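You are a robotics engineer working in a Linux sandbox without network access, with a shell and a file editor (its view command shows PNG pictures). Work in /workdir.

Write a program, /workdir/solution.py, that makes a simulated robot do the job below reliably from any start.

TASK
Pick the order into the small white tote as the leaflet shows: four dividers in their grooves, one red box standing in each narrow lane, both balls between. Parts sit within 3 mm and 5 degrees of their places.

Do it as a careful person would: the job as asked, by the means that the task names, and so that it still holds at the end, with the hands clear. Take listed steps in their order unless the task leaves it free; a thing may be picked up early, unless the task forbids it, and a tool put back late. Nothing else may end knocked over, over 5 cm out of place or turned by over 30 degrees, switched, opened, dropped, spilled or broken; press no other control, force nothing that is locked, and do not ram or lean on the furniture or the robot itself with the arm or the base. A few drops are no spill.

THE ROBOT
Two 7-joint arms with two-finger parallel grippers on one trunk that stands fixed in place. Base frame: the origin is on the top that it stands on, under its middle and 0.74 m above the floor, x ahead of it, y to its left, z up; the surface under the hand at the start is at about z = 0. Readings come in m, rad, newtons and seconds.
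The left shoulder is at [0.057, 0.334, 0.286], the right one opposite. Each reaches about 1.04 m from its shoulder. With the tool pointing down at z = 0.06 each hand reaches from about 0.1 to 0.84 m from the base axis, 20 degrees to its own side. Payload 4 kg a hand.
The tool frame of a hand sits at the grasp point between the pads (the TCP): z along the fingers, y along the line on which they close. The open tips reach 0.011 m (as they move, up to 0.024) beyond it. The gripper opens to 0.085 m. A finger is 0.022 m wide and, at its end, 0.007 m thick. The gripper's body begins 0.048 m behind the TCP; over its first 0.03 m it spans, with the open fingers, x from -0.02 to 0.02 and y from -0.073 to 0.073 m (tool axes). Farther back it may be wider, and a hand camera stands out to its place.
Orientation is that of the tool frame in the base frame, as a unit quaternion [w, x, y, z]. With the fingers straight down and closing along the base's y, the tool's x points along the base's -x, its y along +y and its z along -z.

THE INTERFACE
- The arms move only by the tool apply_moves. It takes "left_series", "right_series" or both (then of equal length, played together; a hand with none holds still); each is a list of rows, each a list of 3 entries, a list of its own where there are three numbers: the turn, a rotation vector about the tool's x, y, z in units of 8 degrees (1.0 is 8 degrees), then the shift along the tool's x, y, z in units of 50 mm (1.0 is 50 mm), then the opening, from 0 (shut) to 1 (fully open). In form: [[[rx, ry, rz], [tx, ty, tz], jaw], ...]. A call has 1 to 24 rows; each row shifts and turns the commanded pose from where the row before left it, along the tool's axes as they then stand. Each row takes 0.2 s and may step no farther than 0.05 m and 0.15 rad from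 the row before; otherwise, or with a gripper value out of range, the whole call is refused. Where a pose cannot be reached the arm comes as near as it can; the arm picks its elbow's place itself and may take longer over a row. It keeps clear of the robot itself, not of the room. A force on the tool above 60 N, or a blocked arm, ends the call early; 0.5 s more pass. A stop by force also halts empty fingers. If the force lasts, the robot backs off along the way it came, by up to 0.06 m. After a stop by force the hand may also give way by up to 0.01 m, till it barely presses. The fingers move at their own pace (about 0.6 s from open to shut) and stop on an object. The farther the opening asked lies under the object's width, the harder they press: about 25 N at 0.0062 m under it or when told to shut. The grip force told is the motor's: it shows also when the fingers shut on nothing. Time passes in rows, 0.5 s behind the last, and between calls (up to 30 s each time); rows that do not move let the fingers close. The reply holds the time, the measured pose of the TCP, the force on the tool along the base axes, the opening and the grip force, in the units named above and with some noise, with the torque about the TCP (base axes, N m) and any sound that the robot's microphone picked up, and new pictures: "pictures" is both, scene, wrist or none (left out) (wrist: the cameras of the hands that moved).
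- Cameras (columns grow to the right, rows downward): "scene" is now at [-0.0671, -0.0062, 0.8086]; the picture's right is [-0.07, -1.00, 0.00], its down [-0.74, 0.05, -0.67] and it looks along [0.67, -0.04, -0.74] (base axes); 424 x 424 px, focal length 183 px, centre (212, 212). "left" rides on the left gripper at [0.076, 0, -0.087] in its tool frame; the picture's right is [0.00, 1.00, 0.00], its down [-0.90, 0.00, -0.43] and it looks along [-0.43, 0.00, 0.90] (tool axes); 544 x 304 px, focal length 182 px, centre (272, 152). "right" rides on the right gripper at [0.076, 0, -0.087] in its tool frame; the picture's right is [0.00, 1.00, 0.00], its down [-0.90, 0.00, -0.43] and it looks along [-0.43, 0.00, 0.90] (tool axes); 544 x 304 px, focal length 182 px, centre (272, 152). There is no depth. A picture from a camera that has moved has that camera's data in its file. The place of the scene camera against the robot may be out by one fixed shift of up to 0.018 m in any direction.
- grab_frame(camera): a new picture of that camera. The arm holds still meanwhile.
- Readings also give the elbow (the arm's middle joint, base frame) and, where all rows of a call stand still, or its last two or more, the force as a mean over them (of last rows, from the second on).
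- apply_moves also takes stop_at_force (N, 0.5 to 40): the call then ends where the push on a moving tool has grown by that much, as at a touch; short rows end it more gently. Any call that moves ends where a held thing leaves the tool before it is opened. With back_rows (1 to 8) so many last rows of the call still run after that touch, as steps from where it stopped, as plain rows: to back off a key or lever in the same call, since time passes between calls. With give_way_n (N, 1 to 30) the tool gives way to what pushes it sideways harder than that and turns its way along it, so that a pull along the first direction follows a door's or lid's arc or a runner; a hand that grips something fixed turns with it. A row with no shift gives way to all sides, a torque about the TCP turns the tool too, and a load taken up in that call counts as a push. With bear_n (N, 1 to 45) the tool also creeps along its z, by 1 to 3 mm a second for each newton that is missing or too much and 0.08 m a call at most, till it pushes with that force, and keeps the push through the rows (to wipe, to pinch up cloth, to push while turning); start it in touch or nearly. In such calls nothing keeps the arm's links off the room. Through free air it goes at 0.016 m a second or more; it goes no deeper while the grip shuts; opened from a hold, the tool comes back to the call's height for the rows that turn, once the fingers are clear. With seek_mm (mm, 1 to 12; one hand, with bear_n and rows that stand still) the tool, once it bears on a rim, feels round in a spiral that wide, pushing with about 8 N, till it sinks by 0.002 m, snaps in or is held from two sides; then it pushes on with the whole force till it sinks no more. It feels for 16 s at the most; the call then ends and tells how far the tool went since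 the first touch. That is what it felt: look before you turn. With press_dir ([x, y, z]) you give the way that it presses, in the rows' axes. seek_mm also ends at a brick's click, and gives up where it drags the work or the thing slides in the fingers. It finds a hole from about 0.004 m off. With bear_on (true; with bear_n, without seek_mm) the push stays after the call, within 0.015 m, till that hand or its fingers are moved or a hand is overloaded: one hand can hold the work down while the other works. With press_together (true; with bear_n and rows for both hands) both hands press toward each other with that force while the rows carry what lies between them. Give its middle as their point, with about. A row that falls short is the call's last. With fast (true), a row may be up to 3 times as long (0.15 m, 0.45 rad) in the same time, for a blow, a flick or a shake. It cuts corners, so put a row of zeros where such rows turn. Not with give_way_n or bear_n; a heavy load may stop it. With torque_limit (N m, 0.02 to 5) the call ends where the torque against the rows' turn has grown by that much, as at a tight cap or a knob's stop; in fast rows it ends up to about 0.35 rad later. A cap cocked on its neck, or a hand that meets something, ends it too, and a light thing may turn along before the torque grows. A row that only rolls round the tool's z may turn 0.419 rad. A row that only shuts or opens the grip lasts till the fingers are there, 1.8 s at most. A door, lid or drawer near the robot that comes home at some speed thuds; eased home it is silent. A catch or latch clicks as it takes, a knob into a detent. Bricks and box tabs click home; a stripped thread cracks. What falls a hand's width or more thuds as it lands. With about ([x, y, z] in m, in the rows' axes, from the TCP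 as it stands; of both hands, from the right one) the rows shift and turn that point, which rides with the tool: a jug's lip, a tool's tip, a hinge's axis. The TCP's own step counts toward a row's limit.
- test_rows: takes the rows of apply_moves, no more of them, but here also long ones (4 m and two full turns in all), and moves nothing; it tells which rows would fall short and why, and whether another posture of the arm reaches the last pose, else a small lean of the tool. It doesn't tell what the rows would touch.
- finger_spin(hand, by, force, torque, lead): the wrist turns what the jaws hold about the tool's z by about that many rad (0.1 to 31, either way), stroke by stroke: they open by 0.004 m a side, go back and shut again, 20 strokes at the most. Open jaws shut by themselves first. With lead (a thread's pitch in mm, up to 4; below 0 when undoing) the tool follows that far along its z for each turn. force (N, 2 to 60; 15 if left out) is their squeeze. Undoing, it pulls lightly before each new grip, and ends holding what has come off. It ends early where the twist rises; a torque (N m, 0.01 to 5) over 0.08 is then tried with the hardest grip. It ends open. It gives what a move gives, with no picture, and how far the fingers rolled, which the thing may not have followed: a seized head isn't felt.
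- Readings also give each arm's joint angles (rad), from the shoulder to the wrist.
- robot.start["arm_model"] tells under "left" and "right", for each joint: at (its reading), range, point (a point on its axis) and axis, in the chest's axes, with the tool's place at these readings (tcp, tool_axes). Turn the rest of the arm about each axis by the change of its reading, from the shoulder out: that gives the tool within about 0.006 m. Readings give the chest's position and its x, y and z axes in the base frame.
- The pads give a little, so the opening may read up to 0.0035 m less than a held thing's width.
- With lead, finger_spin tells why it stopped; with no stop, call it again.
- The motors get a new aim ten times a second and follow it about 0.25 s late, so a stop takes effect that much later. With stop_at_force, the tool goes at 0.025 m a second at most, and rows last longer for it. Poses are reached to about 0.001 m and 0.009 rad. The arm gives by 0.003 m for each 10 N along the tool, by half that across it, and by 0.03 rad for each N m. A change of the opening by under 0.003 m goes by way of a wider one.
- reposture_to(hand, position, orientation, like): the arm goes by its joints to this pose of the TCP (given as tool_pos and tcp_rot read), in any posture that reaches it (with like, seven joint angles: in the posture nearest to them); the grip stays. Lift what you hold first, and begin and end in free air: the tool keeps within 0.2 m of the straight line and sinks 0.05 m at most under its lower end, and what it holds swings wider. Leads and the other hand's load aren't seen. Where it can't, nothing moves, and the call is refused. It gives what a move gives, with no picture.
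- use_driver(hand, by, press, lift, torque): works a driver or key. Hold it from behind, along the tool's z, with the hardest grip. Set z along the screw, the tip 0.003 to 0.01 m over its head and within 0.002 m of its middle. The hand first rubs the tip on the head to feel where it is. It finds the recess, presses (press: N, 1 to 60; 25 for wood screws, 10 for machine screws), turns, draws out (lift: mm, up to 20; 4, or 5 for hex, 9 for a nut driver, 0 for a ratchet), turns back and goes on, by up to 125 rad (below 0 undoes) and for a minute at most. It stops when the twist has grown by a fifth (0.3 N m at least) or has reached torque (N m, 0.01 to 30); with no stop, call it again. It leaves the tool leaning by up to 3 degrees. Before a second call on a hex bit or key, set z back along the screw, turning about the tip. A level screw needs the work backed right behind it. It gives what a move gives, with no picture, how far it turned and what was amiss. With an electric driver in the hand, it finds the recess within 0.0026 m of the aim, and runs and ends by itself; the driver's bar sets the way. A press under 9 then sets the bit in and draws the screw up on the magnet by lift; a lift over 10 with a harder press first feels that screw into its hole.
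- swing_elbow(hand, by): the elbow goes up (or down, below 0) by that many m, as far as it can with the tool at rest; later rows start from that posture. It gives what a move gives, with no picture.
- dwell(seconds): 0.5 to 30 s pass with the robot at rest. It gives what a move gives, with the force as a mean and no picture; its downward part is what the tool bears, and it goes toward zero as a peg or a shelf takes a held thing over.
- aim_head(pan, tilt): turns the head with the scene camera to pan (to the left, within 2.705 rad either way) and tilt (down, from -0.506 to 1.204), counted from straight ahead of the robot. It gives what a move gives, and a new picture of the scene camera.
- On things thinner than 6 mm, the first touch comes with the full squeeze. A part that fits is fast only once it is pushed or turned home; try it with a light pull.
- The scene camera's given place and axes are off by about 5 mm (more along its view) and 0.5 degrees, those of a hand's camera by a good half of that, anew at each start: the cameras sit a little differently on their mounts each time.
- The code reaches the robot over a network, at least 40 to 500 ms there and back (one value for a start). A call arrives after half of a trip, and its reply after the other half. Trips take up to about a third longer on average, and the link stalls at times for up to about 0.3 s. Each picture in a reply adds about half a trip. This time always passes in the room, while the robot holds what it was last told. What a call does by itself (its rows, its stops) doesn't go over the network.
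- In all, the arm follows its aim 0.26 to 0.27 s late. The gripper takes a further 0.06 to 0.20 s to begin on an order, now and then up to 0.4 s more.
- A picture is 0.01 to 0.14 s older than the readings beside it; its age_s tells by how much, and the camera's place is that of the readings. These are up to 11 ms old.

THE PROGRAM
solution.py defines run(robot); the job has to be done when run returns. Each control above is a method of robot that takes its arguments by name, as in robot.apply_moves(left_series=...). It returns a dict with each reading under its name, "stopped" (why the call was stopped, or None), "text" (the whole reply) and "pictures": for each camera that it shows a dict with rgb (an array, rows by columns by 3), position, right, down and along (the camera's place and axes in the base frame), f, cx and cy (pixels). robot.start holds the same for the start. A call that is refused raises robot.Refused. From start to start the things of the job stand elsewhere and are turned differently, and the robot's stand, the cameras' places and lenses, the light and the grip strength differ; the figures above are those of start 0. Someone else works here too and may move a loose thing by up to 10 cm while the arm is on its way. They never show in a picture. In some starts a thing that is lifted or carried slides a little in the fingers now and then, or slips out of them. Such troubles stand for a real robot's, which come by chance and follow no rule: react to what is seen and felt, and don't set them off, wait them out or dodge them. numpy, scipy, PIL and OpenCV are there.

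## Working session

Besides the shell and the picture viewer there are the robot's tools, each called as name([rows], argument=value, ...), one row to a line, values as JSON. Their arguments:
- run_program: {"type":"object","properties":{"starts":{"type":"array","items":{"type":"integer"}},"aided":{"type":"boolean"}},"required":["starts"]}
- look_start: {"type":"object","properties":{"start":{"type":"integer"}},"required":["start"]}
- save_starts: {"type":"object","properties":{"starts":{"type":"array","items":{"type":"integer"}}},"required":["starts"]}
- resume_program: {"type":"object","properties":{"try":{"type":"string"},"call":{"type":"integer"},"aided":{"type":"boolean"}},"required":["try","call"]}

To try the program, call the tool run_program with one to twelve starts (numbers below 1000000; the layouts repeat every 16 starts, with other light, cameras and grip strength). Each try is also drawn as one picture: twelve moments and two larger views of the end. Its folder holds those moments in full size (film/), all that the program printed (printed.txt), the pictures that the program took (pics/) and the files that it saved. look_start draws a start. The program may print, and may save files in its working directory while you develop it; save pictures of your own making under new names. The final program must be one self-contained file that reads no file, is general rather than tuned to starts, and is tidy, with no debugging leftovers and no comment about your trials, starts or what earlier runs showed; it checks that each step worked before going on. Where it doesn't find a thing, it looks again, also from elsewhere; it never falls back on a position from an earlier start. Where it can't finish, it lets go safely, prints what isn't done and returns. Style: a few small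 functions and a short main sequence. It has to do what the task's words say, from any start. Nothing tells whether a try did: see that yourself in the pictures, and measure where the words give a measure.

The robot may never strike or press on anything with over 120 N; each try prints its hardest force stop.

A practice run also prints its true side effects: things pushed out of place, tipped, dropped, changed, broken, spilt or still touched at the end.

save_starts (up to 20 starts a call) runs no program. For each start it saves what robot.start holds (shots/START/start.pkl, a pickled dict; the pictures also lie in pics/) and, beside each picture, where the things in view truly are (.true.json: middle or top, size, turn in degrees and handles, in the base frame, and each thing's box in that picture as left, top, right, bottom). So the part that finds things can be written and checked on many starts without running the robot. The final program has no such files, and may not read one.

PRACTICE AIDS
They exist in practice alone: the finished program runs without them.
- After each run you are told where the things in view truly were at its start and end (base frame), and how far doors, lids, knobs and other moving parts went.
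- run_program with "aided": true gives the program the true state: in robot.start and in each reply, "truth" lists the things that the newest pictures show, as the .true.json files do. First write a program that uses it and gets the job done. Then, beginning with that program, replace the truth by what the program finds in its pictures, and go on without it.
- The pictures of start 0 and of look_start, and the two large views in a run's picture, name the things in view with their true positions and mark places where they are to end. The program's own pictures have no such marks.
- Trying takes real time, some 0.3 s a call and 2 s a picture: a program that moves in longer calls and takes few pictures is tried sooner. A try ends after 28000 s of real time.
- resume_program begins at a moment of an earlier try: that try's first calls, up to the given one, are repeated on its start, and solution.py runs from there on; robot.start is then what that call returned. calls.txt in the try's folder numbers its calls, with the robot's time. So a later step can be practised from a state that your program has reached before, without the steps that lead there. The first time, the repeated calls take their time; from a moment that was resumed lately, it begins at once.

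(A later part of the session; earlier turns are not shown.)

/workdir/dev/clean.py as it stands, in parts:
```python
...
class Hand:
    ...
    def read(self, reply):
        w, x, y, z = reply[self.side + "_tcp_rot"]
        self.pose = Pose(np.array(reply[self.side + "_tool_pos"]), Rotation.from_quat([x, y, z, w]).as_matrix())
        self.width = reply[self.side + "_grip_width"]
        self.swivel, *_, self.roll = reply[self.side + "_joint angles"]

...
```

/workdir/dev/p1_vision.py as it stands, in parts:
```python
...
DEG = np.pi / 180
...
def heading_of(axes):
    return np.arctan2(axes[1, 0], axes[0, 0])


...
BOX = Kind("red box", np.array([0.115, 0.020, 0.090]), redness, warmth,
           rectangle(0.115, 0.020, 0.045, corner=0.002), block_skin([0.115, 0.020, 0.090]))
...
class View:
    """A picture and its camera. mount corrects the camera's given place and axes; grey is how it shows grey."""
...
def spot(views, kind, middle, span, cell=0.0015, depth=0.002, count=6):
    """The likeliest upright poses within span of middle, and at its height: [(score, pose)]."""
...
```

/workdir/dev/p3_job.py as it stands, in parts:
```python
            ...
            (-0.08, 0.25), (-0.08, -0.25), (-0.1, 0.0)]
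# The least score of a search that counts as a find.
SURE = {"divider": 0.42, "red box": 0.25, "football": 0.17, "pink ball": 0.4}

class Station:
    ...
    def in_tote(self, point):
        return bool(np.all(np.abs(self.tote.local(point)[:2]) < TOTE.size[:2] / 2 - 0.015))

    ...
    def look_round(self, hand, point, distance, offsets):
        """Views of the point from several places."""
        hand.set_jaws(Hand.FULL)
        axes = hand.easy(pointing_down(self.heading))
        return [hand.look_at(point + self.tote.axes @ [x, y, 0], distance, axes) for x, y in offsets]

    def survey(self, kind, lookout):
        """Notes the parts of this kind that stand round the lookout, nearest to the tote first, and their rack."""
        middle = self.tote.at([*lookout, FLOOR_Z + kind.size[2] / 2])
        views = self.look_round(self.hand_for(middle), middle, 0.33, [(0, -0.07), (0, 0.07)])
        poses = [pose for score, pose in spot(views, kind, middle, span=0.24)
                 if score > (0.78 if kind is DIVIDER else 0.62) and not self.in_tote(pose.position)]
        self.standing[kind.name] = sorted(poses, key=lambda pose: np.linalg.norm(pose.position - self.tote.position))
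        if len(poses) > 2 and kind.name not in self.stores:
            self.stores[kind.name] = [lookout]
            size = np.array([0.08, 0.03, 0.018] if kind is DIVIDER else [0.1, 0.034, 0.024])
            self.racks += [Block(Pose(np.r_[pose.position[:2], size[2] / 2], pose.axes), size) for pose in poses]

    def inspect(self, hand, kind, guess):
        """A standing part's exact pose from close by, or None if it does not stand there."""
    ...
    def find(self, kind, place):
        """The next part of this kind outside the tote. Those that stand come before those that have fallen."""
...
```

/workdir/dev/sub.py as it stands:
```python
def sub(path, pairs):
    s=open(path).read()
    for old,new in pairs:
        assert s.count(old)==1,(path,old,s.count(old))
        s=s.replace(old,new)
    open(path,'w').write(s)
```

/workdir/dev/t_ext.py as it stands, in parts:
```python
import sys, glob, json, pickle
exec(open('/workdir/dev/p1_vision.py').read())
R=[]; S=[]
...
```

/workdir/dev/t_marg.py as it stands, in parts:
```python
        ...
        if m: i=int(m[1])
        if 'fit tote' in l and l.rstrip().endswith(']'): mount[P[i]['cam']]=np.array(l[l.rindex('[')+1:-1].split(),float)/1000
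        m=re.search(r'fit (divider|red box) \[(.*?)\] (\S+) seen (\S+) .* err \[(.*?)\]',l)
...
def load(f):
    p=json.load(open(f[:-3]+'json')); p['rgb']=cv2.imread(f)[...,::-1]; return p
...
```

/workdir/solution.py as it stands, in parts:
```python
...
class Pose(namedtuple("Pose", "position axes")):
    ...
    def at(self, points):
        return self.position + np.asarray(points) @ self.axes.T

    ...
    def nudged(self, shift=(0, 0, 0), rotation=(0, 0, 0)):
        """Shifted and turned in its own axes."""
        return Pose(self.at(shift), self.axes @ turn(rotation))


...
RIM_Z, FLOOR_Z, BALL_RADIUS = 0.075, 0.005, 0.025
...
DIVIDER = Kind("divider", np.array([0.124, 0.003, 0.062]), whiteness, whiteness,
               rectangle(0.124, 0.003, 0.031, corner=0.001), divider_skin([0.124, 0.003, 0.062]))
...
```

run_program(starts=[120,1065,1030,1084,1023,1017,1052,1031,1085,1029,1032,1055], aided=true)

```text
start 120: the program ran to its end; ended at 605 s after 367 calls; force stops 0; side effects: none; picture: runs/037_start120/film.png
truly, at the start (base frame, m): short divider middle [0.44, 0.209, 0.036], turned 90.0 degrees; short divider middle [0.44, 0.251, 0.036], turned 90.0 degrees; short divider middle [0.44, 0.299, 0.036], turned 90.0 degrees; short divider middle [0.44, 0.341, 0.036], turned 90.0 degrees; small red box middle [0.475, -0.373, 0.05], turned 180.0 degrees; small red box middle [0.475, -0.318, 0.05], turned 180.0 degrees; small red box middle [0.475, -0.263, 0.05], turned 180.0 degrees; small red box middle [0.475, -0.208, 0.05], turned 180.0 degrees; toy football middle [0.595, 0.22, 0.029], turned 100.0 degrees; toy ball middle [0.595, 0.31, 0.029], turned 100.0 degrees; small order tote middle [0.475, 0.0, 0.038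], turned 90.0 degrees; leaflet middle [0.208, 0.033, 0.133], turned 97.0 degrees
truly, at the end (base frame, m): short divider middle [0.476, 0.071, 0.036], turned 90.0 degrees; short divider middle [0.476, -0.068, 0.036], turned 90.0 degrees; short divider middle [0.477, 0.037, 0.036], turned 90.0 degrees; short divider middle [0.476, -0.033, 0.036], turned 90.0 degrees; small red box middle [0.475, -0.087, 0.05], turned 180.0 degrees; small red box middle [0.476, -0.051, 0.05], turned 180.0 degrees; small red box middle [0.475, 0.053, 0.05], turned 179.0 degrees; small red box middle [0.476, 0.09, 0.05], turned 180.0 degrees; toy football middle [0.506, 0.001, 0.03], turned 100.0 degrees; toy ball middle [0.446, 0.001, 0.03], turned 100.0 degrees
 596.5 EV D D D D R R R R F P R R R R F P elbow 0.54
 601.3 END d0 d1 d1 d1 r1 r1 r1 r2 f1 p1

start 1065: the program ran to its end; ended at 720 s after 443 calls; force stops 0; side effects: none; picture: runs/037_start1065/film.png
truly, at the start (base frame, m): short divider middle [0.44, 0.309, 0.036], turned 90.0 degrees; short divider middle [0.44, 0.351, 0.036], turned 90.0 degrees; short divider middle [0.44, 0.399, 0.036], turned 90.0 degrees; short divider middle [0.44, 0.441, 0.036], turned 90.0 degrees; small red box middle [0.475, -0.273, 0.05], turned 180.0 degrees; small red box middle [0.475, -0.218, 0.05], turned 180.0 degrees; small red box middle [0.475, -0.163, 0.05], turned 180.0 degrees; small red box middle [0.475, -0.108, 0.05], turned 180.0 degrees; toy football middle [0.595, 0.32, 0.029], turned 100.0 degrees; toy ball middle [0.595, 0.41, 0.029], turned 100.0 degrees; leaflet middle [0.215, -0.021, 0.133], turned 108.0 degrees; small order tote middle [0.475, 0.1, 0.038], turned 90.0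 degrees
truly, at the end (base frame, m): short divider middle [0.476, 0.17, 0.036], turned 90.0 degrees; short divider middle [0.477, 0.031, 0.036], turned 90.0 degrees; short divider middle [0.476, 0.136, 0.036], turned 90.0 degrees; short divider middle [0.476, 0.066, 0.036], turned 90.0 degrees; small red box middle [0.477, 0.049, 0.05], turned 180.0 degrees; small red box middle [0.476, 0.153, 0.05], turned 180.0 degrees; small red box middle [0.476, 0.109, 0.05], turned 169.0 degrees; small red box middle [0.475, 0.189, 0.05], turned -180.0 degrees; toy football middle [0.595, 0.32, 0.029], turned 100.0 degrees; toy ball middle [0.595, 0.41, 0.029], turned 100.0 degrees
Stopped: no red box is to be found. Not packed: red box, football, pink ball
 712.7 EV D D D D R SLIP(put) tool R R elbow 0.52
 716.9 END d1 d1 d0 d0 r1 r1 r[0, -45, 0] r1 f[90, 219, -1] p[148, 309, -1]

start 1030: the program ran to its end; ended at 578 s after 338 calls; force stops 0; side effects: none; picture: runs/037_start1030/film.png
truly, at the start (base frame, m): short divider middle [0.53, 0.402, 0.036], turned 45.0 degrees; short divider middle [0.559, 0.432, 0.036], turned 45.0 degrees; short divider middle [0.594, 0.466, 0.036], turned 45.0 degrees; short divider middle [0.623, 0.495, 0.036], turned 45.0 degrees; small red box middle [0.143, -0.034, 0.05], turned 135.0 degrees; small red box middle [0.182, 0.005, 0.05], turned 135.0 degrees; small red box middle [0.221, 0.044, 0.05], turned 135.0 degrees; small red box middle [0.26, 0.083, 0.05], turned 135.0 degrees; toy football middle [0.647, 0.3, 0.029], turned 55.0 degrees; toy ball middle [0.711, 0.364, 0.029], turned 55.0 degrees; leaflet middle [0.246, 0.54, 0.133], turned 42.0 degrees; small order tote middle [0.407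, 0.23, 0.038], turned 45.0 degrees
truly, at the end (base frame, m): short divider middle [0.457, 0.277, 0.036], turned 45.0 degrees; short divider middle [0.358, 0.178, 0.036], turned 45.0 degrees; short divider middle [0.432, 0.252, 0.036], turned 45.0 degrees; short divider middle [0.383, 0.203, 0.036], turned 45.0 degrees; small red box middle [0.344, 0.165, 0.05], turned 135.0 degrees; small red box middle [0.37, 0.192, 0.05], turned 135.0 degrees; small red box middle [0.445, 0.265, 0.05], turned 135.0 degrees; small red box middle [0.469, 0.289, 0.05], turned 135.0 degrees; toy football middle [0.428, 0.206, 0.03], turned 55.0 degrees; toy ball middle [0.386, 0.248, 0.03], turned 55.0 degrees; leaflet middle [0.246, 0.54, 0.133], turned 42.0 degrees; small order tote middle [0.407, 0.228, 0.038], turned 45.0 degrees
 571.6 EV D D D D R R R R F P R R R R F P elbow 0.47
 575.0 END d1 d1 d1 d1 r2 r1 r1 r1 f2 p1

start 1084: the program ran to its end; ended at 681 s after 401 calls; force stops 0; side effects: none; picture: runs/037_start1084/film.png
truly, at the start (base frame, m): short divider middle [0.44, 0.209, 0.036], turned 90.0 degrees; short divider middle [0.44, 0.251, 0.036], turned 90.0 degrees; short divider middle [0.44, 0.299, 0.036], turned 90.0 degrees; short divider middle [0.44, 0.341, 0.036], turned 90.0 degrees; small red box middle [0.475, -0.373, 0.05], turned 180.0 degrees; small red box middle [0.475, -0.318, 0.05], turned 180.0 degrees; small red box middle [0.475, -0.263, 0.05], turned 180.0 degrees; small red box middle [0.475, -0.208, 0.05], turned 180.0 degrees; toy football middle [0.595, 0.22, 0.029], turned 100.0 degrees; toy ball middle [0.595, 0.31, 0.029], turned 100.0 degrees; small order tote middle [0.475, 0.0, 0.038],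 turned 90.0 degrees; leaflet middle [0.202, -0.014, 0.133], turned 79.0 degrees
truly, at the end (base frame, m): short divider middle [0.477, 0.071, 0.036], turned 90.0 degrees; short divider middle [0.475, -0.069, 0.036], turned 90.0 degrees; short divider middle [0.478, 0.036, 0.036], turned 90.0 degrees; short divider middle [0.477, -0.035, 0.036], turned 90.0 degrees; small red box middle [0.476, -0.087, 0.05], turned 180.0 degrees; small red box middle [0.476, -0.052, 0.05], turned 179.0 degrees; small red box middle [0.478, 0.053, 0.05], turned 180.0 degrees; small red box middle [0.476, 0.089, 0.05], turned 180.0 degrees; toy football middle [0.508, 0.0, 0.03], turned 100.0 degrees; toy ball middle [0.447, 0.0, 0.03], turned 100.0 degrees
 670.4 EV D D D D R R R R F P R R R R F P elbow 0.55
 675.3 END d0 d2 d1 d1 r1 r1 r1 r2 f2 p2

start 1023: the program ran to its end; ended at 785 s after 403 calls; force stops 0; side effects: none; picture: runs/037_start1023/film.png
truly, at the start (base frame, m): short divider middle [0.44, 0.109, 0.036], turned 90.0 degrees; short divider middle [0.44, 0.151, 0.036], turned 90.0 degrees; short divider middle [0.44, 0.199, 0.036], turned 90.0 degrees; short divider middle [0.44, 0.241, 0.036], turned 90.0 degrees; small red box middle [0.475, -0.472, 0.05], turned -180.0 degrees; small red box middle [0.475, -0.417, 0.05], turned -180.0 degrees; small red box middle [0.475, -0.362, 0.05], turned -180.0 degrees; small red box middle [0.475, -0.307, 0.05], turned -180.0 degrees; toy football middle [0.595, 0.12, 0.029], turned 100.0 degrees; toy ball middle [0.595, 0.21, 0.029], turned 100.0 degrees; leaflet middle [0.208, 0.03, 0.133], turned 80.0 degrees; small order tote middle [0.475, -0.1, 0.038], turned 90.0 degrees
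truly, at the end (base frame, m): short divider middle [0.474, -0.03, 0.036], turned 90.0 degrees; short divider middle [0.473, -0.065, 0.036], turned 90.0 degrees; short divider middle [0.474, -0.135, 0.036], turned 90.0 degrees; small red box middle [0.474, -0.187, 0.05], turned -180.0 degrees; small red box middle [0.473, -0.154, 0.05], turned -180.0 degrees; small red box middle [0.473, -0.047, 0.05], turned 180.0 degrees; small red box middle [0.475, -0.012, 0.05], turned -180.0 degrees; toy football middle [0.504, -0.1, 0.03], turned 100.0 degrees; toy ball middle [0.446, -0.1, 0.03], turned 100.0 degrees
 776.3 EV D D D D R R off[0, 2, 0] nudge R R F P R R R R F P elbow 0.51
 781.2 END d0 d1 d1 d0 r1 r2 r1 r1 f1 p1

start 1017: the program ran to its end; ended at 609 s after 364 calls; force stops 0; side effects: none; picture: runs/037_start1017/film.png
truly, at the start (base frame, m): short divider middle [0.44, 0.309, 0.036], turned 90.0 degrees; short divider middle [0.44, 0.351, 0.036], turned 90.0 degrees; short divider middle [0.44, 0.399, 0.036], turned 90.0 degrees; short divider middle [0.44, 0.441, 0.036], turned 90.0 degrees; small red box middle [0.475, -0.273, 0.05], turned 180.0 degrees; small red box middle [0.475, -0.218, 0.05], turned 180.0 degrees; small red box middle [0.475, -0.163, 0.05], turned 180.0 degrees; small red box middle [0.475, -0.108, 0.05], turned 180.0 degrees; toy football middle [0.595, 0.32, 0.029], turned 100.0 degrees; toy ball middle [0.595, 0.41, 0.029], turned 100.0 degrees; leaflet middle [0.215, -0.021, 0.133], turned 108.0 degrees; small order tote middle [0.475, 0.1, 0.038], turned 90.0 degrees
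truly, at the end (base frame, m): short divider middle [0.476, 0.17, 0.036], turned 90.0 degrees; short divider middle [0.476, 0.031, 0.036], turned 90.0 degrees; short divider middle [0.476, 0.136, 0.036], turned 90.0 degrees; short divider middle [0.477, 0.066, 0.036], turned 90.0 degrees; small red box middle [0.475, 0.014, 0.05], turned -180.0 degrees; small red box middle [0.476, 0.05, 0.05], turned -180.0 degrees; small red box middle [0.476, 0.154, 0.05], turned -180.0 degrees; small red box middle [0.475, 0.189, 0.05], turned 180.0 degrees; toy football middle [0.506, 0.101, 0.03], turned 100.0 degrees; toy ball middle [0.447, 0.102, 0.03], turned 100.0 degrees
 601.4 EV D D D D R R R R F P R R R R F P elbow 0.52
 605.7 END d1 d0 d0 d1 r1 r2 r1 r1 f1 p1

start 1052: the program ran to its end; ended at 698 s after 388 calls; force stops 0; side effects: none; picture: runs/037_start1052/film.png
truly, at the start (base frame, m): short divider middle [0.44, 0.209, 0.036], turned 90.0 degrees; short divider middle [0.44, 0.251, 0.036], turned 90.0 degrees; short divider middle [0.44, 0.299, 0.036], turned 90.0 degrees; short divider middle [0.44, 0.341, 0.036], turned 90.0 degrees; small red box middle [0.475, -0.373, 0.05], turned 180.0 degrees; small red box middle [0.475, -0.318, 0.05], turned 180.0 degrees; small red box middle [0.475, -0.263, 0.05], turned 180.0 degrees; small red box middle [0.475, -0.208, 0.05], turned 180.0 degrees; toy football middle [0.595, 0.22, 0.029], turned 100.0 degrees; toy ball middle [0.595, 0.31, 0.029], turned 100.0 degrees; small order tote middle [0.475, 0.0, 0.038], turned 90.0 degrees; leaflet middle [0.202, -0.014, 0.133], turned 79.0 degrees
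truly, at the end (base frame, m): short divider middle [0.475, 0.07, 0.036], turned 90.0 degrees; short divider middle [0.475, -0.07, 0.036], turned 90.0 degrees; short divider middle [0.475, 0.034, 0.036], turned 90.0 degrees; short divider middle [0.476, -0.036, 0.036], turned 90.0 degrees; small red box middle [0.475, -0.087, 0.05], turned -180.0 degrees; small red box middle [0.475, -0.051, 0.05], turned -180.0 degrees; small red box middle [0.474, 0.053, 0.05], turned -180.0 degrees; small red box middle [0.474, 0.087, 0.05], turned -180.0 degrees; toy football middle [0.505, -0.001, 0.03], turned 100.0 degrees; toy ball middle [0.446, 0.0, 0.03], turned 100.0 degrees
 689.8 EV D D D D R R R R F P R R R R F P elbow 0.55
 694.1 END d0 d0 d1 d1 r1 r2 r1 r1 f1 p0

start 1031: the program ran to its end; ended at 692 s after 400 calls; force stops 0; side effects: none; picture: runs/037_start1031/film.png
truly, at the start (base frame, m): short divider middle [0.44, 0.309, 0.036], turned 90.0 degrees; short divider middle [0.44, 0.351, 0.036], turned 90.0 degrees; short divider middle [0.44, 0.399, 0.036], turned 90.0 degrees; short divider middle [0.44, 0.441, 0.036], turned 90.0 degrees; small red box middle [0.475, -0.273, 0.05], turned 180.0 degrees; small red box middle [0.475, -0.218, 0.05], turned 180.0 degrees; small red box middle [0.475, -0.163, 0.05], turned 180.0 degrees; small red box middle [0.475, -0.108, 0.05], turned 180.0 degrees; toy football middle [0.595, 0.32, 0.029], turned 100.0 degrees; toy ball middle [0.595, 0.41, 0.029], turned 100.0 degrees; small order tote middle [0.475, 0.1, 0.038], turned 90.0 degrees; leaflet middle [0.22, -0.01, 0.133], turned 87.0 degrees
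truly, at the end (base frame, m): short divider middle [0.475, 0.169, 0.036], turned 90.0 degrees; short divider middle [0.475, 0.029, 0.036], turned 90.0 degrees; short divider middle [0.475, 0.135, 0.036], turned 90.0 degrees; short divider middle [0.476, 0.064, 0.036], turned 90.0 degrees; small red box middle [0.475, 0.047, 0.05], turned 180.0 degrees; small red box middle [0.475, 0.013, 0.05], turned 180.0 degrees; small red box middle [0.475, 0.153, 0.05], turned 180.0 degrees; small red box middle [0.475, 0.188, 0.05], turned -180.0 degrees; toy football middle [0.505, 0.099, 0.03], turned 100.0 degrees; toy ball middle [0.447, 0.1, 0.03], turned 104.0 degrees
 684.1 EV D D D D R R R R F off[-2, -2, 0] roll P R R R R F P elbow 0.53
 688.5 END d1 d1 d0 d1 r1 r1 r1 r1 f1 p1

start 1085: the program ran to its end; ended at 650 s after 397 calls; force stops 0; side effects: none; picture: runs/037_start1085/film.png
truly, at the start (base frame, m): short divider middle [0.44, 0.109, 0.036], turned 90.0 degrees; short divider middle [0.44, 0.151, 0.036], turned 90.0 degrees; short divider middle [0.44, 0.199, 0.036], turned 90.0 degrees; short divider middle [0.44, 0.241, 0.036], turned 90.0 degrees; small red box middle [0.475, -0.472, 0.05], turned -180.0 degrees; small red box middle [0.475, -0.417, 0.05], turned -180.0 degrees; small red box middle [0.475, -0.362, 0.05], turned -180.0 degrees; small red box middle [0.475, -0.307, 0.05], turned -180.0 degrees; toy football middle [0.595, 0.12, 0.029], turned 100.0 degrees; toy ball middle [0.595, 0.21, 0.029], turned 100.0 degrees; leaflet middle [0.224, 0.022, 0.133], turned 89.0 degrees; small order tote middle [0.475, -0.1, 0.038], turned 90.0 degrees
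truly, at the end (base frame, m): short divider middle [0.475, -0.063, 0.036], turned 90.0 degrees; short divider middle [0.475, -0.132, 0.036], turned 90.0 degrees; small red box middle [0.475, -0.187, 0.05], turned 179.0 degrees; small red box middle [0.475, -0.15, 0.05], turned 180.0 degrees; small red box middle [0.476, -0.046, 0.05], turned 179.0 degrees; small red box middle [0.475, -0.01, 0.05], turned 180.0 degrees; toy football middle [0.504, -0.098, 0.03], turned 99.0 degrees; toy ball middle [0.445, -0.098, 0.03], turned 100.0 degrees
 641.9 EV D D D D R off[-2, 1, 0] nudge R R R F P R R R R F P elbow 0.52
 646.2 END d1 d0 d0 d1 r2 r1 r1 r1 f0 p1

start 1029: the program ran to its end; ended at 630 s after 407 calls; force stops 0; side effects: none; picture: runs/037_start1029/film.png
truly, at the start (base frame, m): short divider middle [0.44, 0.259, 0.036], turned 90.0 degrees; short divider middle [0.44, 0.301, 0.036], turned 90.0 degrees; short divider middle [0.44, 0.349, 0.036], turned 90.0 degrees; short divider middle [0.44, 0.391, 0.036], turned 90.0 degrees; small red box middle [0.475, -0.323, 0.05], turned 180.0 degrees; small red box middle [0.475, -0.268, 0.05], turned 180.0 degrees; small red box middle [0.475, -0.213, 0.05], turned 180.0 degrees; small red box middle [0.475, -0.158, 0.05], turned 180.0 degrees; toy football middle [0.595, 0.27, 0.029], turned 100.0 degrees; toy ball middle [0.595, 0.36, 0.029], turned 100.0 degrees; small order tote middle [0.475, 0.05, 0.038], turned 90.0 degrees; leaflet middle [0.204, -0.017, 0.133], turned 79.0 degrees
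truly, at the end (base frame, m): short divider middle [0.478, 0.119, 0.036], turned 90.0 degrees; short divider middle [0.478, -0.022, 0.036], turned 90.0 degrees; short divider middle [0.476, 0.083, 0.036], turned 90.0 degrees; short divider middle [0.476, 0.014, 0.036], turned 90.0 degrees; small red box middle [0.477, -0.041, 0.05], turned -180.0 degrees; small red box middle [0.477, -0.005, 0.05], turned -180.0 degrees; small red box middle [0.477, 0.101, 0.05], turned -180.0 degrees; small red box middle [0.477, 0.136, 0.05], turned -180.0 degrees; toy football middle [0.508, 0.048, 0.03], turned 100.0 degrees; toy ball middle [0.45, 0.048, 0.03], turned 100.0 degrees
 621.8 EV D D D D R off[1, -2, 0] nudge R R R F P R R R R F P elbow 0.53
 626.4 END d1 d1 d1 d1 r2 r1 r1 r1 f2 p2

start 1032: the program ran to its end; ended at 651 s after 381 calls; force stops 0; side effects: none; picture: runs/037_start1032/film.png
truly, at the start (base frame, m): short divider middle [0.44, 0.209, 0.036], turned 90.0 degrees; short divider middle [0.44, 0.251, 0.036], turned 90.0 degrees; short divider middle [0.44, 0.299, 0.036], turned 90.0 degrees; short divider middle [0.44, 0.341, 0.036], turned 90.0 degrees; small red box middle [0.475, -0.372, 0.05], turned -180.0 degrees; small red box middle [0.475, -0.317, 0.05], turned -180.0 degrees; small red box middle [0.475, -0.262, 0.05], turned -180.0 degrees; small red box middle [0.475, -0.207, 0.05], turned -180.0 degrees; toy football middle [0.595, 0.22, 0.029], turned 100.0 degrees; toy ball middle [0.595, 0.31, 0.029], turned 100.0 degrees; small order tote middle [0.475, 0.0, 0.038], turned 90.0 degrees; leaflet middle [0.208, 0.033, 0.133], turned 97.0 degrees
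truly, at the end (base frame, m): short divider middle [0.476, 0.068, 0.036], turned 90.0 degrees; short divider middle [0.476, -0.072, 0.036], turned 90.0 degrees; short divider middle [0.476, 0.034, 0.036], turned 90.0 degrees; short divider middle [0.476, -0.037, 0.036], turned 90.0 degrees; small red box middle [0.476, -0.088, 0.05], turned -180.0 degrees; small red box middle [0.476, -0.053, 0.05], turned -180.0 degrees; small red box middle [0.476, 0.052, 0.05], turned -179.0 degrees; small red box middle [0.475, 0.086, 0.05], turned -179.0 degrees; toy football middle [0.505, -0.003, 0.03], turned 100.0 degrees; toy ball middle [0.446, -0.002, 0.03], turned 100.0 degrees
 642.5 EV D D D D R R R R F P R R R R F P elbow 0.55
 647.4 END d1 d1 d0 d1 r1 r1 r1 r1 f2 p1

start 1055: the program ran to its end; ended at 654 s after 405 calls; force stops 0; side effects: none; picture: runs/037_start1055/film.png
truly, at the start (base frame, m): short divider middle [0.44, 0.109, 0.036], turned 90.0 degrees; short divider middle [0.44, 0.151, 0.036], turned 90.0 degrees; short divider middle [0.44, 0.199, 0.036], turned 90.0 degrees; short divider middle [0.44, 0.241, 0.036], turned 90.0 degrees; small red box middle [0.475, -0.472, 0.05], turned -180.0 degrees; small red box middle [0.475, -0.417, 0.05], turned -180.0 degrees; small red box middle [0.475, -0.362, 0.05], turned -180.0 degrees; small red box middle [0.475, -0.307, 0.05], turned -180.0 degrees; toy football middle [0.595, 0.12, 0.029], turned 100.0 degrees; toy ball middle [0.595, 0.21, 0.029], turned 100.0 degrees; small order tote middle [0.475, -0.1, 0.038], turned 90.0 degrees; leaflet middle [0.208, 0.03, 0.133], turned 80.0 degrees
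truly, at the end (base frame, m): short divider middle [0.476, -0.029, 0.036], turned 90.0 degrees; short divider middle [0.475, -0.169, 0.036], turned 90.0 degrees; short divider middle [0.475, -0.064, 0.036], turned 90.0 degrees; short divider middle [0.475, -0.134, 0.036], turned 90.0 degrees; small red box middle [0.475, -0.186, 0.05], turned -180.0 degrees; small red box middle [0.474, -0.151, 0.05], turned -180.0 degrees; small red box middle [0.474, -0.048, 0.05], turned -180.0 degrees; small red box middle [0.474, -0.012, 0.05], turned -180.0 degrees; toy football middle [0.504, -0.099, 0.03], turned 99.0 degrees; toy ball middle [0.446, -0.098, 0.03], turned 100.0 degrees
 646.8 EV tool SLIP(put) D D D D R R R R F P R R R R F P elbow 0.51
 651.1 END d1 d1 d1 d1 r2 r2 r1 r1 f1 p2
```

```bash
cd /workdir; L=runs/037_start1065/log.txt; n=$(grep -n "SLIP" $L | head -1 | cut -d: -f1); sed -n "$((n-6)),\$p" $L | grep -E "SLIP|search|fit red|> (pack|put|take|sits)|spot|pic" | grep -vE "^ *[0-9.]+ +pic" | cut -c1-170 | head -32; sed -n "$((n-4)),$((n+22))p" $L | grep -E "pic|#" | cut -c1-120 | head -14
```

```text
 274.5 > put #190 right red box
 278.5 SLIP
 289.6 fit red box [476.7 156.2  50. ] -1.69 seen 0.41 moved [0.3 2.4 0. ] err [  1.7 -32.8  -0. ] yaw -1.7 tilt 90
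 301.0 search red box 0.23 at [ 0.8 13.6 54. ] up [-0.07, -0.15, 0.99] err [2.  5.9 4. ] yaw 1.4 tilt 90 room (0.045, 0.1, 0.095) 8s
 317.4 search red box 0.18 at [ 4.  14.2 54.6] up [0.17, 0.17, -0.97] err [5.1 6.5 4.6] yaw 1.0 tilt 90 room (0.06, 0.06, 0.095) 7s
 337.4 spot red box 1.7s [(0.79, 475, -274, 177), (0.76, 477, -221, 0), (0.35, 544, -221, 0), (0.34, 409, -217, 177), (0.3, 544, -275, 179), (0.3, 408, -271, 0)]
 342.5 fit red box [ 476.5 -218.    50. ] 0.13 seen 0.99 moved [-0.4  3.3  0. ] err [ 1.5  0.  -0. ] yaw 0.1 tilt 90
 342.5 > take #230
 351.2 > put #237 right red box
 378.4 fit red box [476.7 152.9  50. ] -0.08 seen 0.93 moved [-0.6 -0.3  0. ] err [ 0.7 -0.1 -0. ] yaw -0.1 tilt 90
 378.4 > sits #252 red box
 378.4 > pack #252 red box -0.0525
 386.7 fit red box [ 476.7 -272.9   50. ] 180.00 seen 0.79 moved [1.2 0.9 0. ] err [ 1.7  0.1 -0. ] yaw -0.0 tilt 90
 386.7 > take #257
 395.2 > put #263 right red box
 421.8 fit red box [478.5  49.3  50. ] -0.12 seen 0.78 moved [0.9 0.9 0. ] err [ 1.5  0.3 -0. ] yaw -0.1 tilt 90
 421.8 > sits #279 red box
 421.8 > pack #279 red box -0.0875
 435.2 spot red box 1.9s [(0.73, 479, 46, 0), (0.32, 315, -17, 141), (0.32, 411, 46, 0), (0.24, 267, 32, 128), (0.23, 546, 28, 179), (0.21, 533, 1, 101)]
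 449.0 search red box -0.11 at [ 139.1 -390.7   58.5] up [-0.75, -0.67, -0.01] err [ 139.1 -338.7    8.5] yaw -39.8 tilt 90 room (0.14, 0.15, 0.03) 9s
 473.5 search red box -0.10 at [169.3 246.1  61.4] up [0.74, -0.67, 0.09] err [171.1 158.1  11.4] yaw 33.5 tilt 90 room (0.14, 0.15, 0.03) 6s
 492.8 search red box -0.11 at [ 169.2 -257.5   58.1] up [-0.74, 0.68, -0.0] err [ 169.2 -205.4    8.1] yaw -42.7 tilt 90 room (0.14, 0.15, 0.03) 6s
 514.7 search red box 0.13 at [ 5.9 40.8 55.7] up [0.02, 0.77, -0.63] err [  6.8 -11.2   5.7] yaw -10.3 tilt 90 room (0.14, 0.15, 0.03) 8s
 531.5 search red box 0.20 at [-0.5 58.6 71.3] up [-0.96, 0.14, 0.25] err [ 0.4  6.7 21.3] yaw -0.9 tilt 90 room (0.06, 0.06, 0.03) 7s
 550.3 search red box -0.10 at [168.2 380.2  64.9] up [-0.67, -0.72, 0.17] err [170.  292.2  14.9] yaw 12.9 tilt 90 room (0.14, 0.15, 0.03) 6s
 570.2 search red box -0.11 at [ 168.9 -487.5   58.2] up [-0.71, -0.7, 0.0] err [ 169.  -435.4    8.2] yaw 42.3 tilt 90 room (0.14, 0.15, 0.03) 6s
 590.1 search red box -0.10 at [ 20.3 120.2 101.4] up [0.41, 0.5, -0.77] err [22.2 32.2 51.4] yaw 29.0 tilt 90 room (0.14, 0.15, 0.03) 9s
 613.1 search red box -0.10 at [ 293.3 -357.7   66.9] up [-0.64, -0.73, 0.22] err [ 293.4 -305.6   16.9] yaw 6.3 tilt 90 room (0.14, 0.15, 0.03) 9s
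 636.4 search red box -0.03 at [  7.1 100.   80.6] up [0.85, 0.5, -0.19] err [ 9.  12.1 30.6] yaw 5.3 tilt 90 room (0.14, 0.15, 0.03) 7s
 657.3 search red box -0.03 at [-213.8 -100.2   62.9] up [-0.37, -0.29, -0.88] err [-213.9  -48.3   12.9] yaw 14.7 tilt 90 room (0.14, 0.15, 0.03) 8s
 682.2 search red box 0.23 at [-226.3  -17.7   76.7] up [-0.32, -0.59, -0.74] err [-225.4  -25.7   26.7] yaw -43.5 tilt 90 room (0.14, 0.15, 0.03) 8s
 699.3 search red box -0.02 at [-261.8   11.4   70.6] up [-0.11, -0.93, -0.36] err [-260.8    3.4   20.6] yaw 39.5 tilt 90 room (0.06, 0.06, 0.03) 8s
 274.5    #190 r [  -0.4 -264.6   99.8] err [0.  0.1 0.1] w 19.4 j7 -0.17 F [ 0.4  0.  -0.8]  
 274.5 > put #190 right red box
 276.3    #191 r [  -0.4 -264.5  211.9] err [ 0.3 -0.6 -0.6] w 19.4 j7 -0.23 F [-0.3 -0.1 -0.5]  
 278.5    #192 r [  0.1  52.5 211.9] err [ 1.8  0.6 -0.2] w 8.7 j7 -0.76 F [ 0.7 -1.   0.4]  
 280.6    #194 r [ -2.8  47.6 310. ] err [-0.1  1.4 -2.2] w 8.7 j7 -0.79 F [0.5 0.4 0.4]  
 280.6    #194 r [ -2.8  47.6 310. ] err [-0.1  1.4 -2.2] w 8.7 j7 -0.79 F [0.5 0.4 0.4]  
 285.3    #195 r [ -27.8 -551.3  350. ] err [0.6 0.5 1.5] w 8.7 j7 0.42 F [-0.3  0.7  0.8]  
 288.5    #196 l [-19.   52.5 208. ] err [ 1.6 -1.1 -0.6] w 23.3 j7 -0.52 F [-0.2 -0.7  0.3]  
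 289.6    pic 30 left
 292.2    #199 l [-17.9  51.4 207.4] err [-0.5 -0.4  0.3] w 84.9 j7 -0.52 F [ 0.2 -0.7 -0.2]  
 293.8    #200 l [ -62.5 -100.   243. ] err [ 1.   1.5 -0.5] w 84.9 j7 -0.86 F [0.4 0.3 0. ]  
 294.9    pic 31 left
 296.6    #203 l [ 47.5   0.  243. ] err [-1.4  0.3 -0.2] w 84.9 j7 -0.55 F [-0.8 -0.1 -0.1]  
 297.6    pic 32 left
```

```bash
cd /workdir/dev; cat mode.sh; cat inject.py 2>/dev/null || ls inj*; cat > t_st.py <<'EOF'
import pickle
exec(open('/workdir/dev/p1_vision.py').read())
np.set_printoptions(suppress=True, precision=1, linewidth=200)
P=pickle.load(open('/workdir/runs/037_start1065/pics.pkl','rb')); g=np.median([p for p in P if p['cam']=='left'][0]['pic']['rgb'],axis=(0,1))
l=[l for l in open('/workdir/runs/037_start1065/log.txt') if 'fit tote' in l and l.rstrip().endswith(']')][0]; m=np.array(l[l.rindex('[')+1:l.rindex(']')].split(),float)/1000
for idx in ([30],[31,32,33],[32],[34,35,36]):
    V=[View(P[i]['pic'],m,g) for i in idx]
    print(idx,[(round(s,2),(p.position[:2]*1000).round().tolist(),round(heading_of(p.axes)/DEG)) for s,p in spot(V,BOX,np.array([.476,.101,.05]),span=0.18,count=3)])
EOF
python t_st.py 2>&1 | grep -v Warn
```

```text
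#!/bin/bash
# mode.sh groups upto zone skip
cd /workdir/dev; (cat inject1.py; echo "_GROUPS, _UPTO, _ZONE, _SKIP = $1, $2, $3, ${4:-[]}") > /tmp/inj.py; ./build.sh /tmp/inj.py
inj_tote.py
inject0.py
inject1.py
[30] [(0.89, [476.0, 190.0], 179), (0.87, [476.0, 109.0], 168), (0.36, [407.0, 190.0], 179)]
[31, 32, 33] [(0.96, [476.0, 109.0], 168), (0.9, [476.0, 190.0], 179), (0.34, [545.0, 190.0], 179)]
[32] [(0.88, [476.0, 109.0], 168), (0.73, [475.0, 190.0], 179), (0.39, [545.0, 95.0], 168)]
[34, 35, 36] [(0.93, [476.0, 109.0], 168), (0.74, [476.0, 190.0], 179), (0.32, [545.0, 190.0], 179)]
```

```bash
cd /workdir/dev; cat inject1.py; sed -n '/def inspect/,/^# ------.*packing/p' p3_job.py | sed -n '20,75p'
```

```text
# ======== development only: let parts go on purpose to exercise the recovery ========
_D = {"f": None}
_rows = Hand.rows
def _drop_rows(s, position, axes, step):
    rows = _rows(s, position, axes, step)
    if _D["f"] is not None and s.held_width and np.linalg.norm((position - s.pose.position)[:2]) > 0.08:
        lo, hi = _D["f"]; tote = _S["packer"].tote; y0, y1 = tote.local(s.pose.position)[1], tote.local(position)[1]
        y = np.sign(y0) * _D["rng"].uniform(max(lo, np.sign(y0) * y1), min(hi, abs(y0)))
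        k = int(np.clip((y - y0) / (y1 - y0) * len(rows) - 0.3, 0, len(rows) - 1))
        for r in rows[k:]: r[2] = (s.held_width + 0.008) / 0.085
        _D["f"] = None; _D["dropped"] = True; _S["ev"].append("DROP%d" % (y * 1000)); _say("DROP", y)
    return rows
Hand.rows = _drop_rows
_mv = Hand.move
def _drop_move(s, *a, **k):
    r = _mv(s, *a, **k)
    if _D.pop("dropped", False): s.held_width = None; raise Slipped
    return r
Hand.move = _drop_move
def run(robot):
    p = Packer(robot); p.find_tote()
    rng = _D["rng"] = np.random.default_rng(int(sum(robot.start["left_joint angles"]) * 1e4) % 9973)
    picks = [rng.integers(lo, hi) for lo, hi in _GROUPS]
    for i, part in enumerate(ORDER[:_UPTO]):
        _D["f"] = _ZONE if i in picks else None
        if i in _SKIP: continue
        try: p.pack(*part)
        except Failed as e: _S["ev"].append("FAILED(%s)" % str(e)[-22:]); _say("FAILED", e)
    for h in p.hands: h.park()
        return None if leans else pose

    def seek(self, kind, ground, room):
        """A part that lies anyhow on this ground: sought from afar and then made sure of from close by."""
        hand = self.hand_for(ground.position)
        views = self.look_round(hand, ground.at(0.04 * Z), 0.29, [(-0.03, -0.1), (0.08, 0), (-0.03, 0.1)])
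        pose, score = search(views, kind, ground, room, self.blocks())
        if score > SURE[kind.name] / 2:
            middle = np.r_[pose.position[:2], max(pose.position[2], 0.04)]
            aside = 0 if self.in_tote(middle) else 0.05 * np.sign(self.tote.local(middle)[1])
            views = self.look_round(hand, middle, 0.21, [(-0.02, aside + 0.06), (0.05, aside), (-0.02, aside - 0.06)])
            ground = Pose(np.r_[middle[:2], 0], ground.axes)
            pose, score = search(views, kind, ground, (0.06, 0.06, room[2]), self.blocks())
        if score < SURE[kind.name]:
            return None
        if kind is BOX and pose.axes[2, 2] < 0:
            pose = pose.nudged(rotation=np.pi * X)
        if not is_ball(kind) and pose.axes[2, 2] > np.cos(6 * DEG):
            return self.inspect(hand, kind, upright(pose.position, heading_of(pose.axes))) or pose
        return pose

    def find(self, kind, place):
        """The next part of this kind outside the tote. Those that stand come before those that have fallen."""
        for lookout in [] if is_ball(kind) else [None] + self.stores.get(kind.name, LOOKOUTS[:2]):
            if lookout:
                self.survey(kind, lookout)
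            while self.standing[kind.name]:
                guess = self.standing[kind.name].pop(0)
                pose = self.inspect(self.hand_for(guess.position, self.tote.at(place)), kind, guess)
                if pose:
                    return pose
        for lookout in self.last_seen.get(kind.name, []) + LOOKOUTS:
            pose = self.seek(kind, self.tote.nudged([*lookout, 0]), (0.14, 0.15, 0.03))
            if pose:
                return pose
        raise Failed(f"no {kind.name} is to be found")

    def find_in_tote(self, kind, place):
        """The part at or near its place, or else anywhere in the tote where none is known to be."""
        hand = self.hand_for(self.tote.at(place))
        if is_ball(kind):
            views = self.look_round(hand, self.tote.at([place[0] / 2, 0, RIM_Z]), 0.17, [(0.02, -0.01), (-0.02, 0.01)])
            self.track_tote(hand, views[-1])
            pose, score = search(views, kind, self.tote.nudged(FLOOR_Z * Z), (0.04, 0.01, 0), self.blocks())
            pose = None if score < SURE[kind.name] else fit_football(views, pose) if kind is FOOTBALL else pose
        else:
            pose = self.inspect(hand, kind, self.tote.nudged(place))
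        return pose or self.seek(kind, self.tote, (0.09, 0.13, 0.095) if is_ball(kind) else (0.045, 0.1, 0.095))


# ---------------------------------------------------------------- packing
```

```bash
cd /workdir/dev; python - <<'EOF'
from sub import sub
sub('p3_job.py',[
('''    def find_in_tote(self, kind, place):
''','''    def stray_box(self, hand):
        """A box that stands in the tote where none was put, or None."""
        middle = self.tote.at((FLOOR_Z + BOX.size[2] / 2) * Z)
        views = self.look_round(hand, middle, 0.27, [(0, -0.04), (0, 0.04)])
        for score, guess in spot(views, BOX, middle, span=0.18):
            packed = any(np.linalg.norm(guess.position - self.tote.at(place)) < 0.015 for place in self.packed)
            if score > STANDS[BOX.name] and self.in_tote(guess.position) and not packed:
                return self.inspect(hand, BOX, guess)
        return None

    def find_in_tote(self, kind, place):
'''),
('''            pose = self.inspect(hand, kind, self.tote.nudged(place))
''','''            pose = self.inspect(hand, kind, self.tote.nudged(place)) or (kind is BOX and self.stray_box(hand))
'''),
('''if score > (0.78 if kind is DIVIDER else 0.62) and''','''if score > STANDS[kind.name] and'''),
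('''# The least score of a search that counts as a find.
''','''# The least scores that count as a find: of a standing part's top, and of the skin of one that lies anyhow.
STANDS = {"divider": 0.78, "red box": 0.62}
'''),
])
EOF
grep -h "search red box.*room (0.045" ../runs/02[5-8]_start*/log.txt ../runs/037*/log.txt | sed 's/.*box \(\S*\) at.*err \[\(.*\)\] yaw.*/\1 \2/' | awk '{e=sqrt($2*$2+$3*$3+$4*$4); printf "%s/%d ", $1, e}'; echo
./mode.sh "[(4,6),(6,8)]" 8 "(0.0,0.125)" "[]"; sed -i 's/        y = np.sign(y0) \* _D\["rng"\].uniform(max(lo, np.sign(y0) \* y1), min(hi, abs(y0)))/        y = np.sign(y0) * _D["rng"].uniform(max(lo, np.sign(y0) * y1), min(hi, abs(y0)))/' inject1.py; ./mode.sh "[(4,6),(6,8)]" 8 "(-0.09,0.125)" "[]"
```

```text
0.00/15 0.01/15 -0.21/137 0.12/46 0.01/12 -0.12/91 0.01/22 0.00/4 0.01/12 -0.01/3 -0.00/132 0.03/19 -0.02/20 0.01/2 1.01/2 0.04/1 0.03/14 0.01/19 0.00/11 -0.01/17 -0.02/2 -0.01/7 0.23/7 
1073 clean.py
1073 clean.py
```

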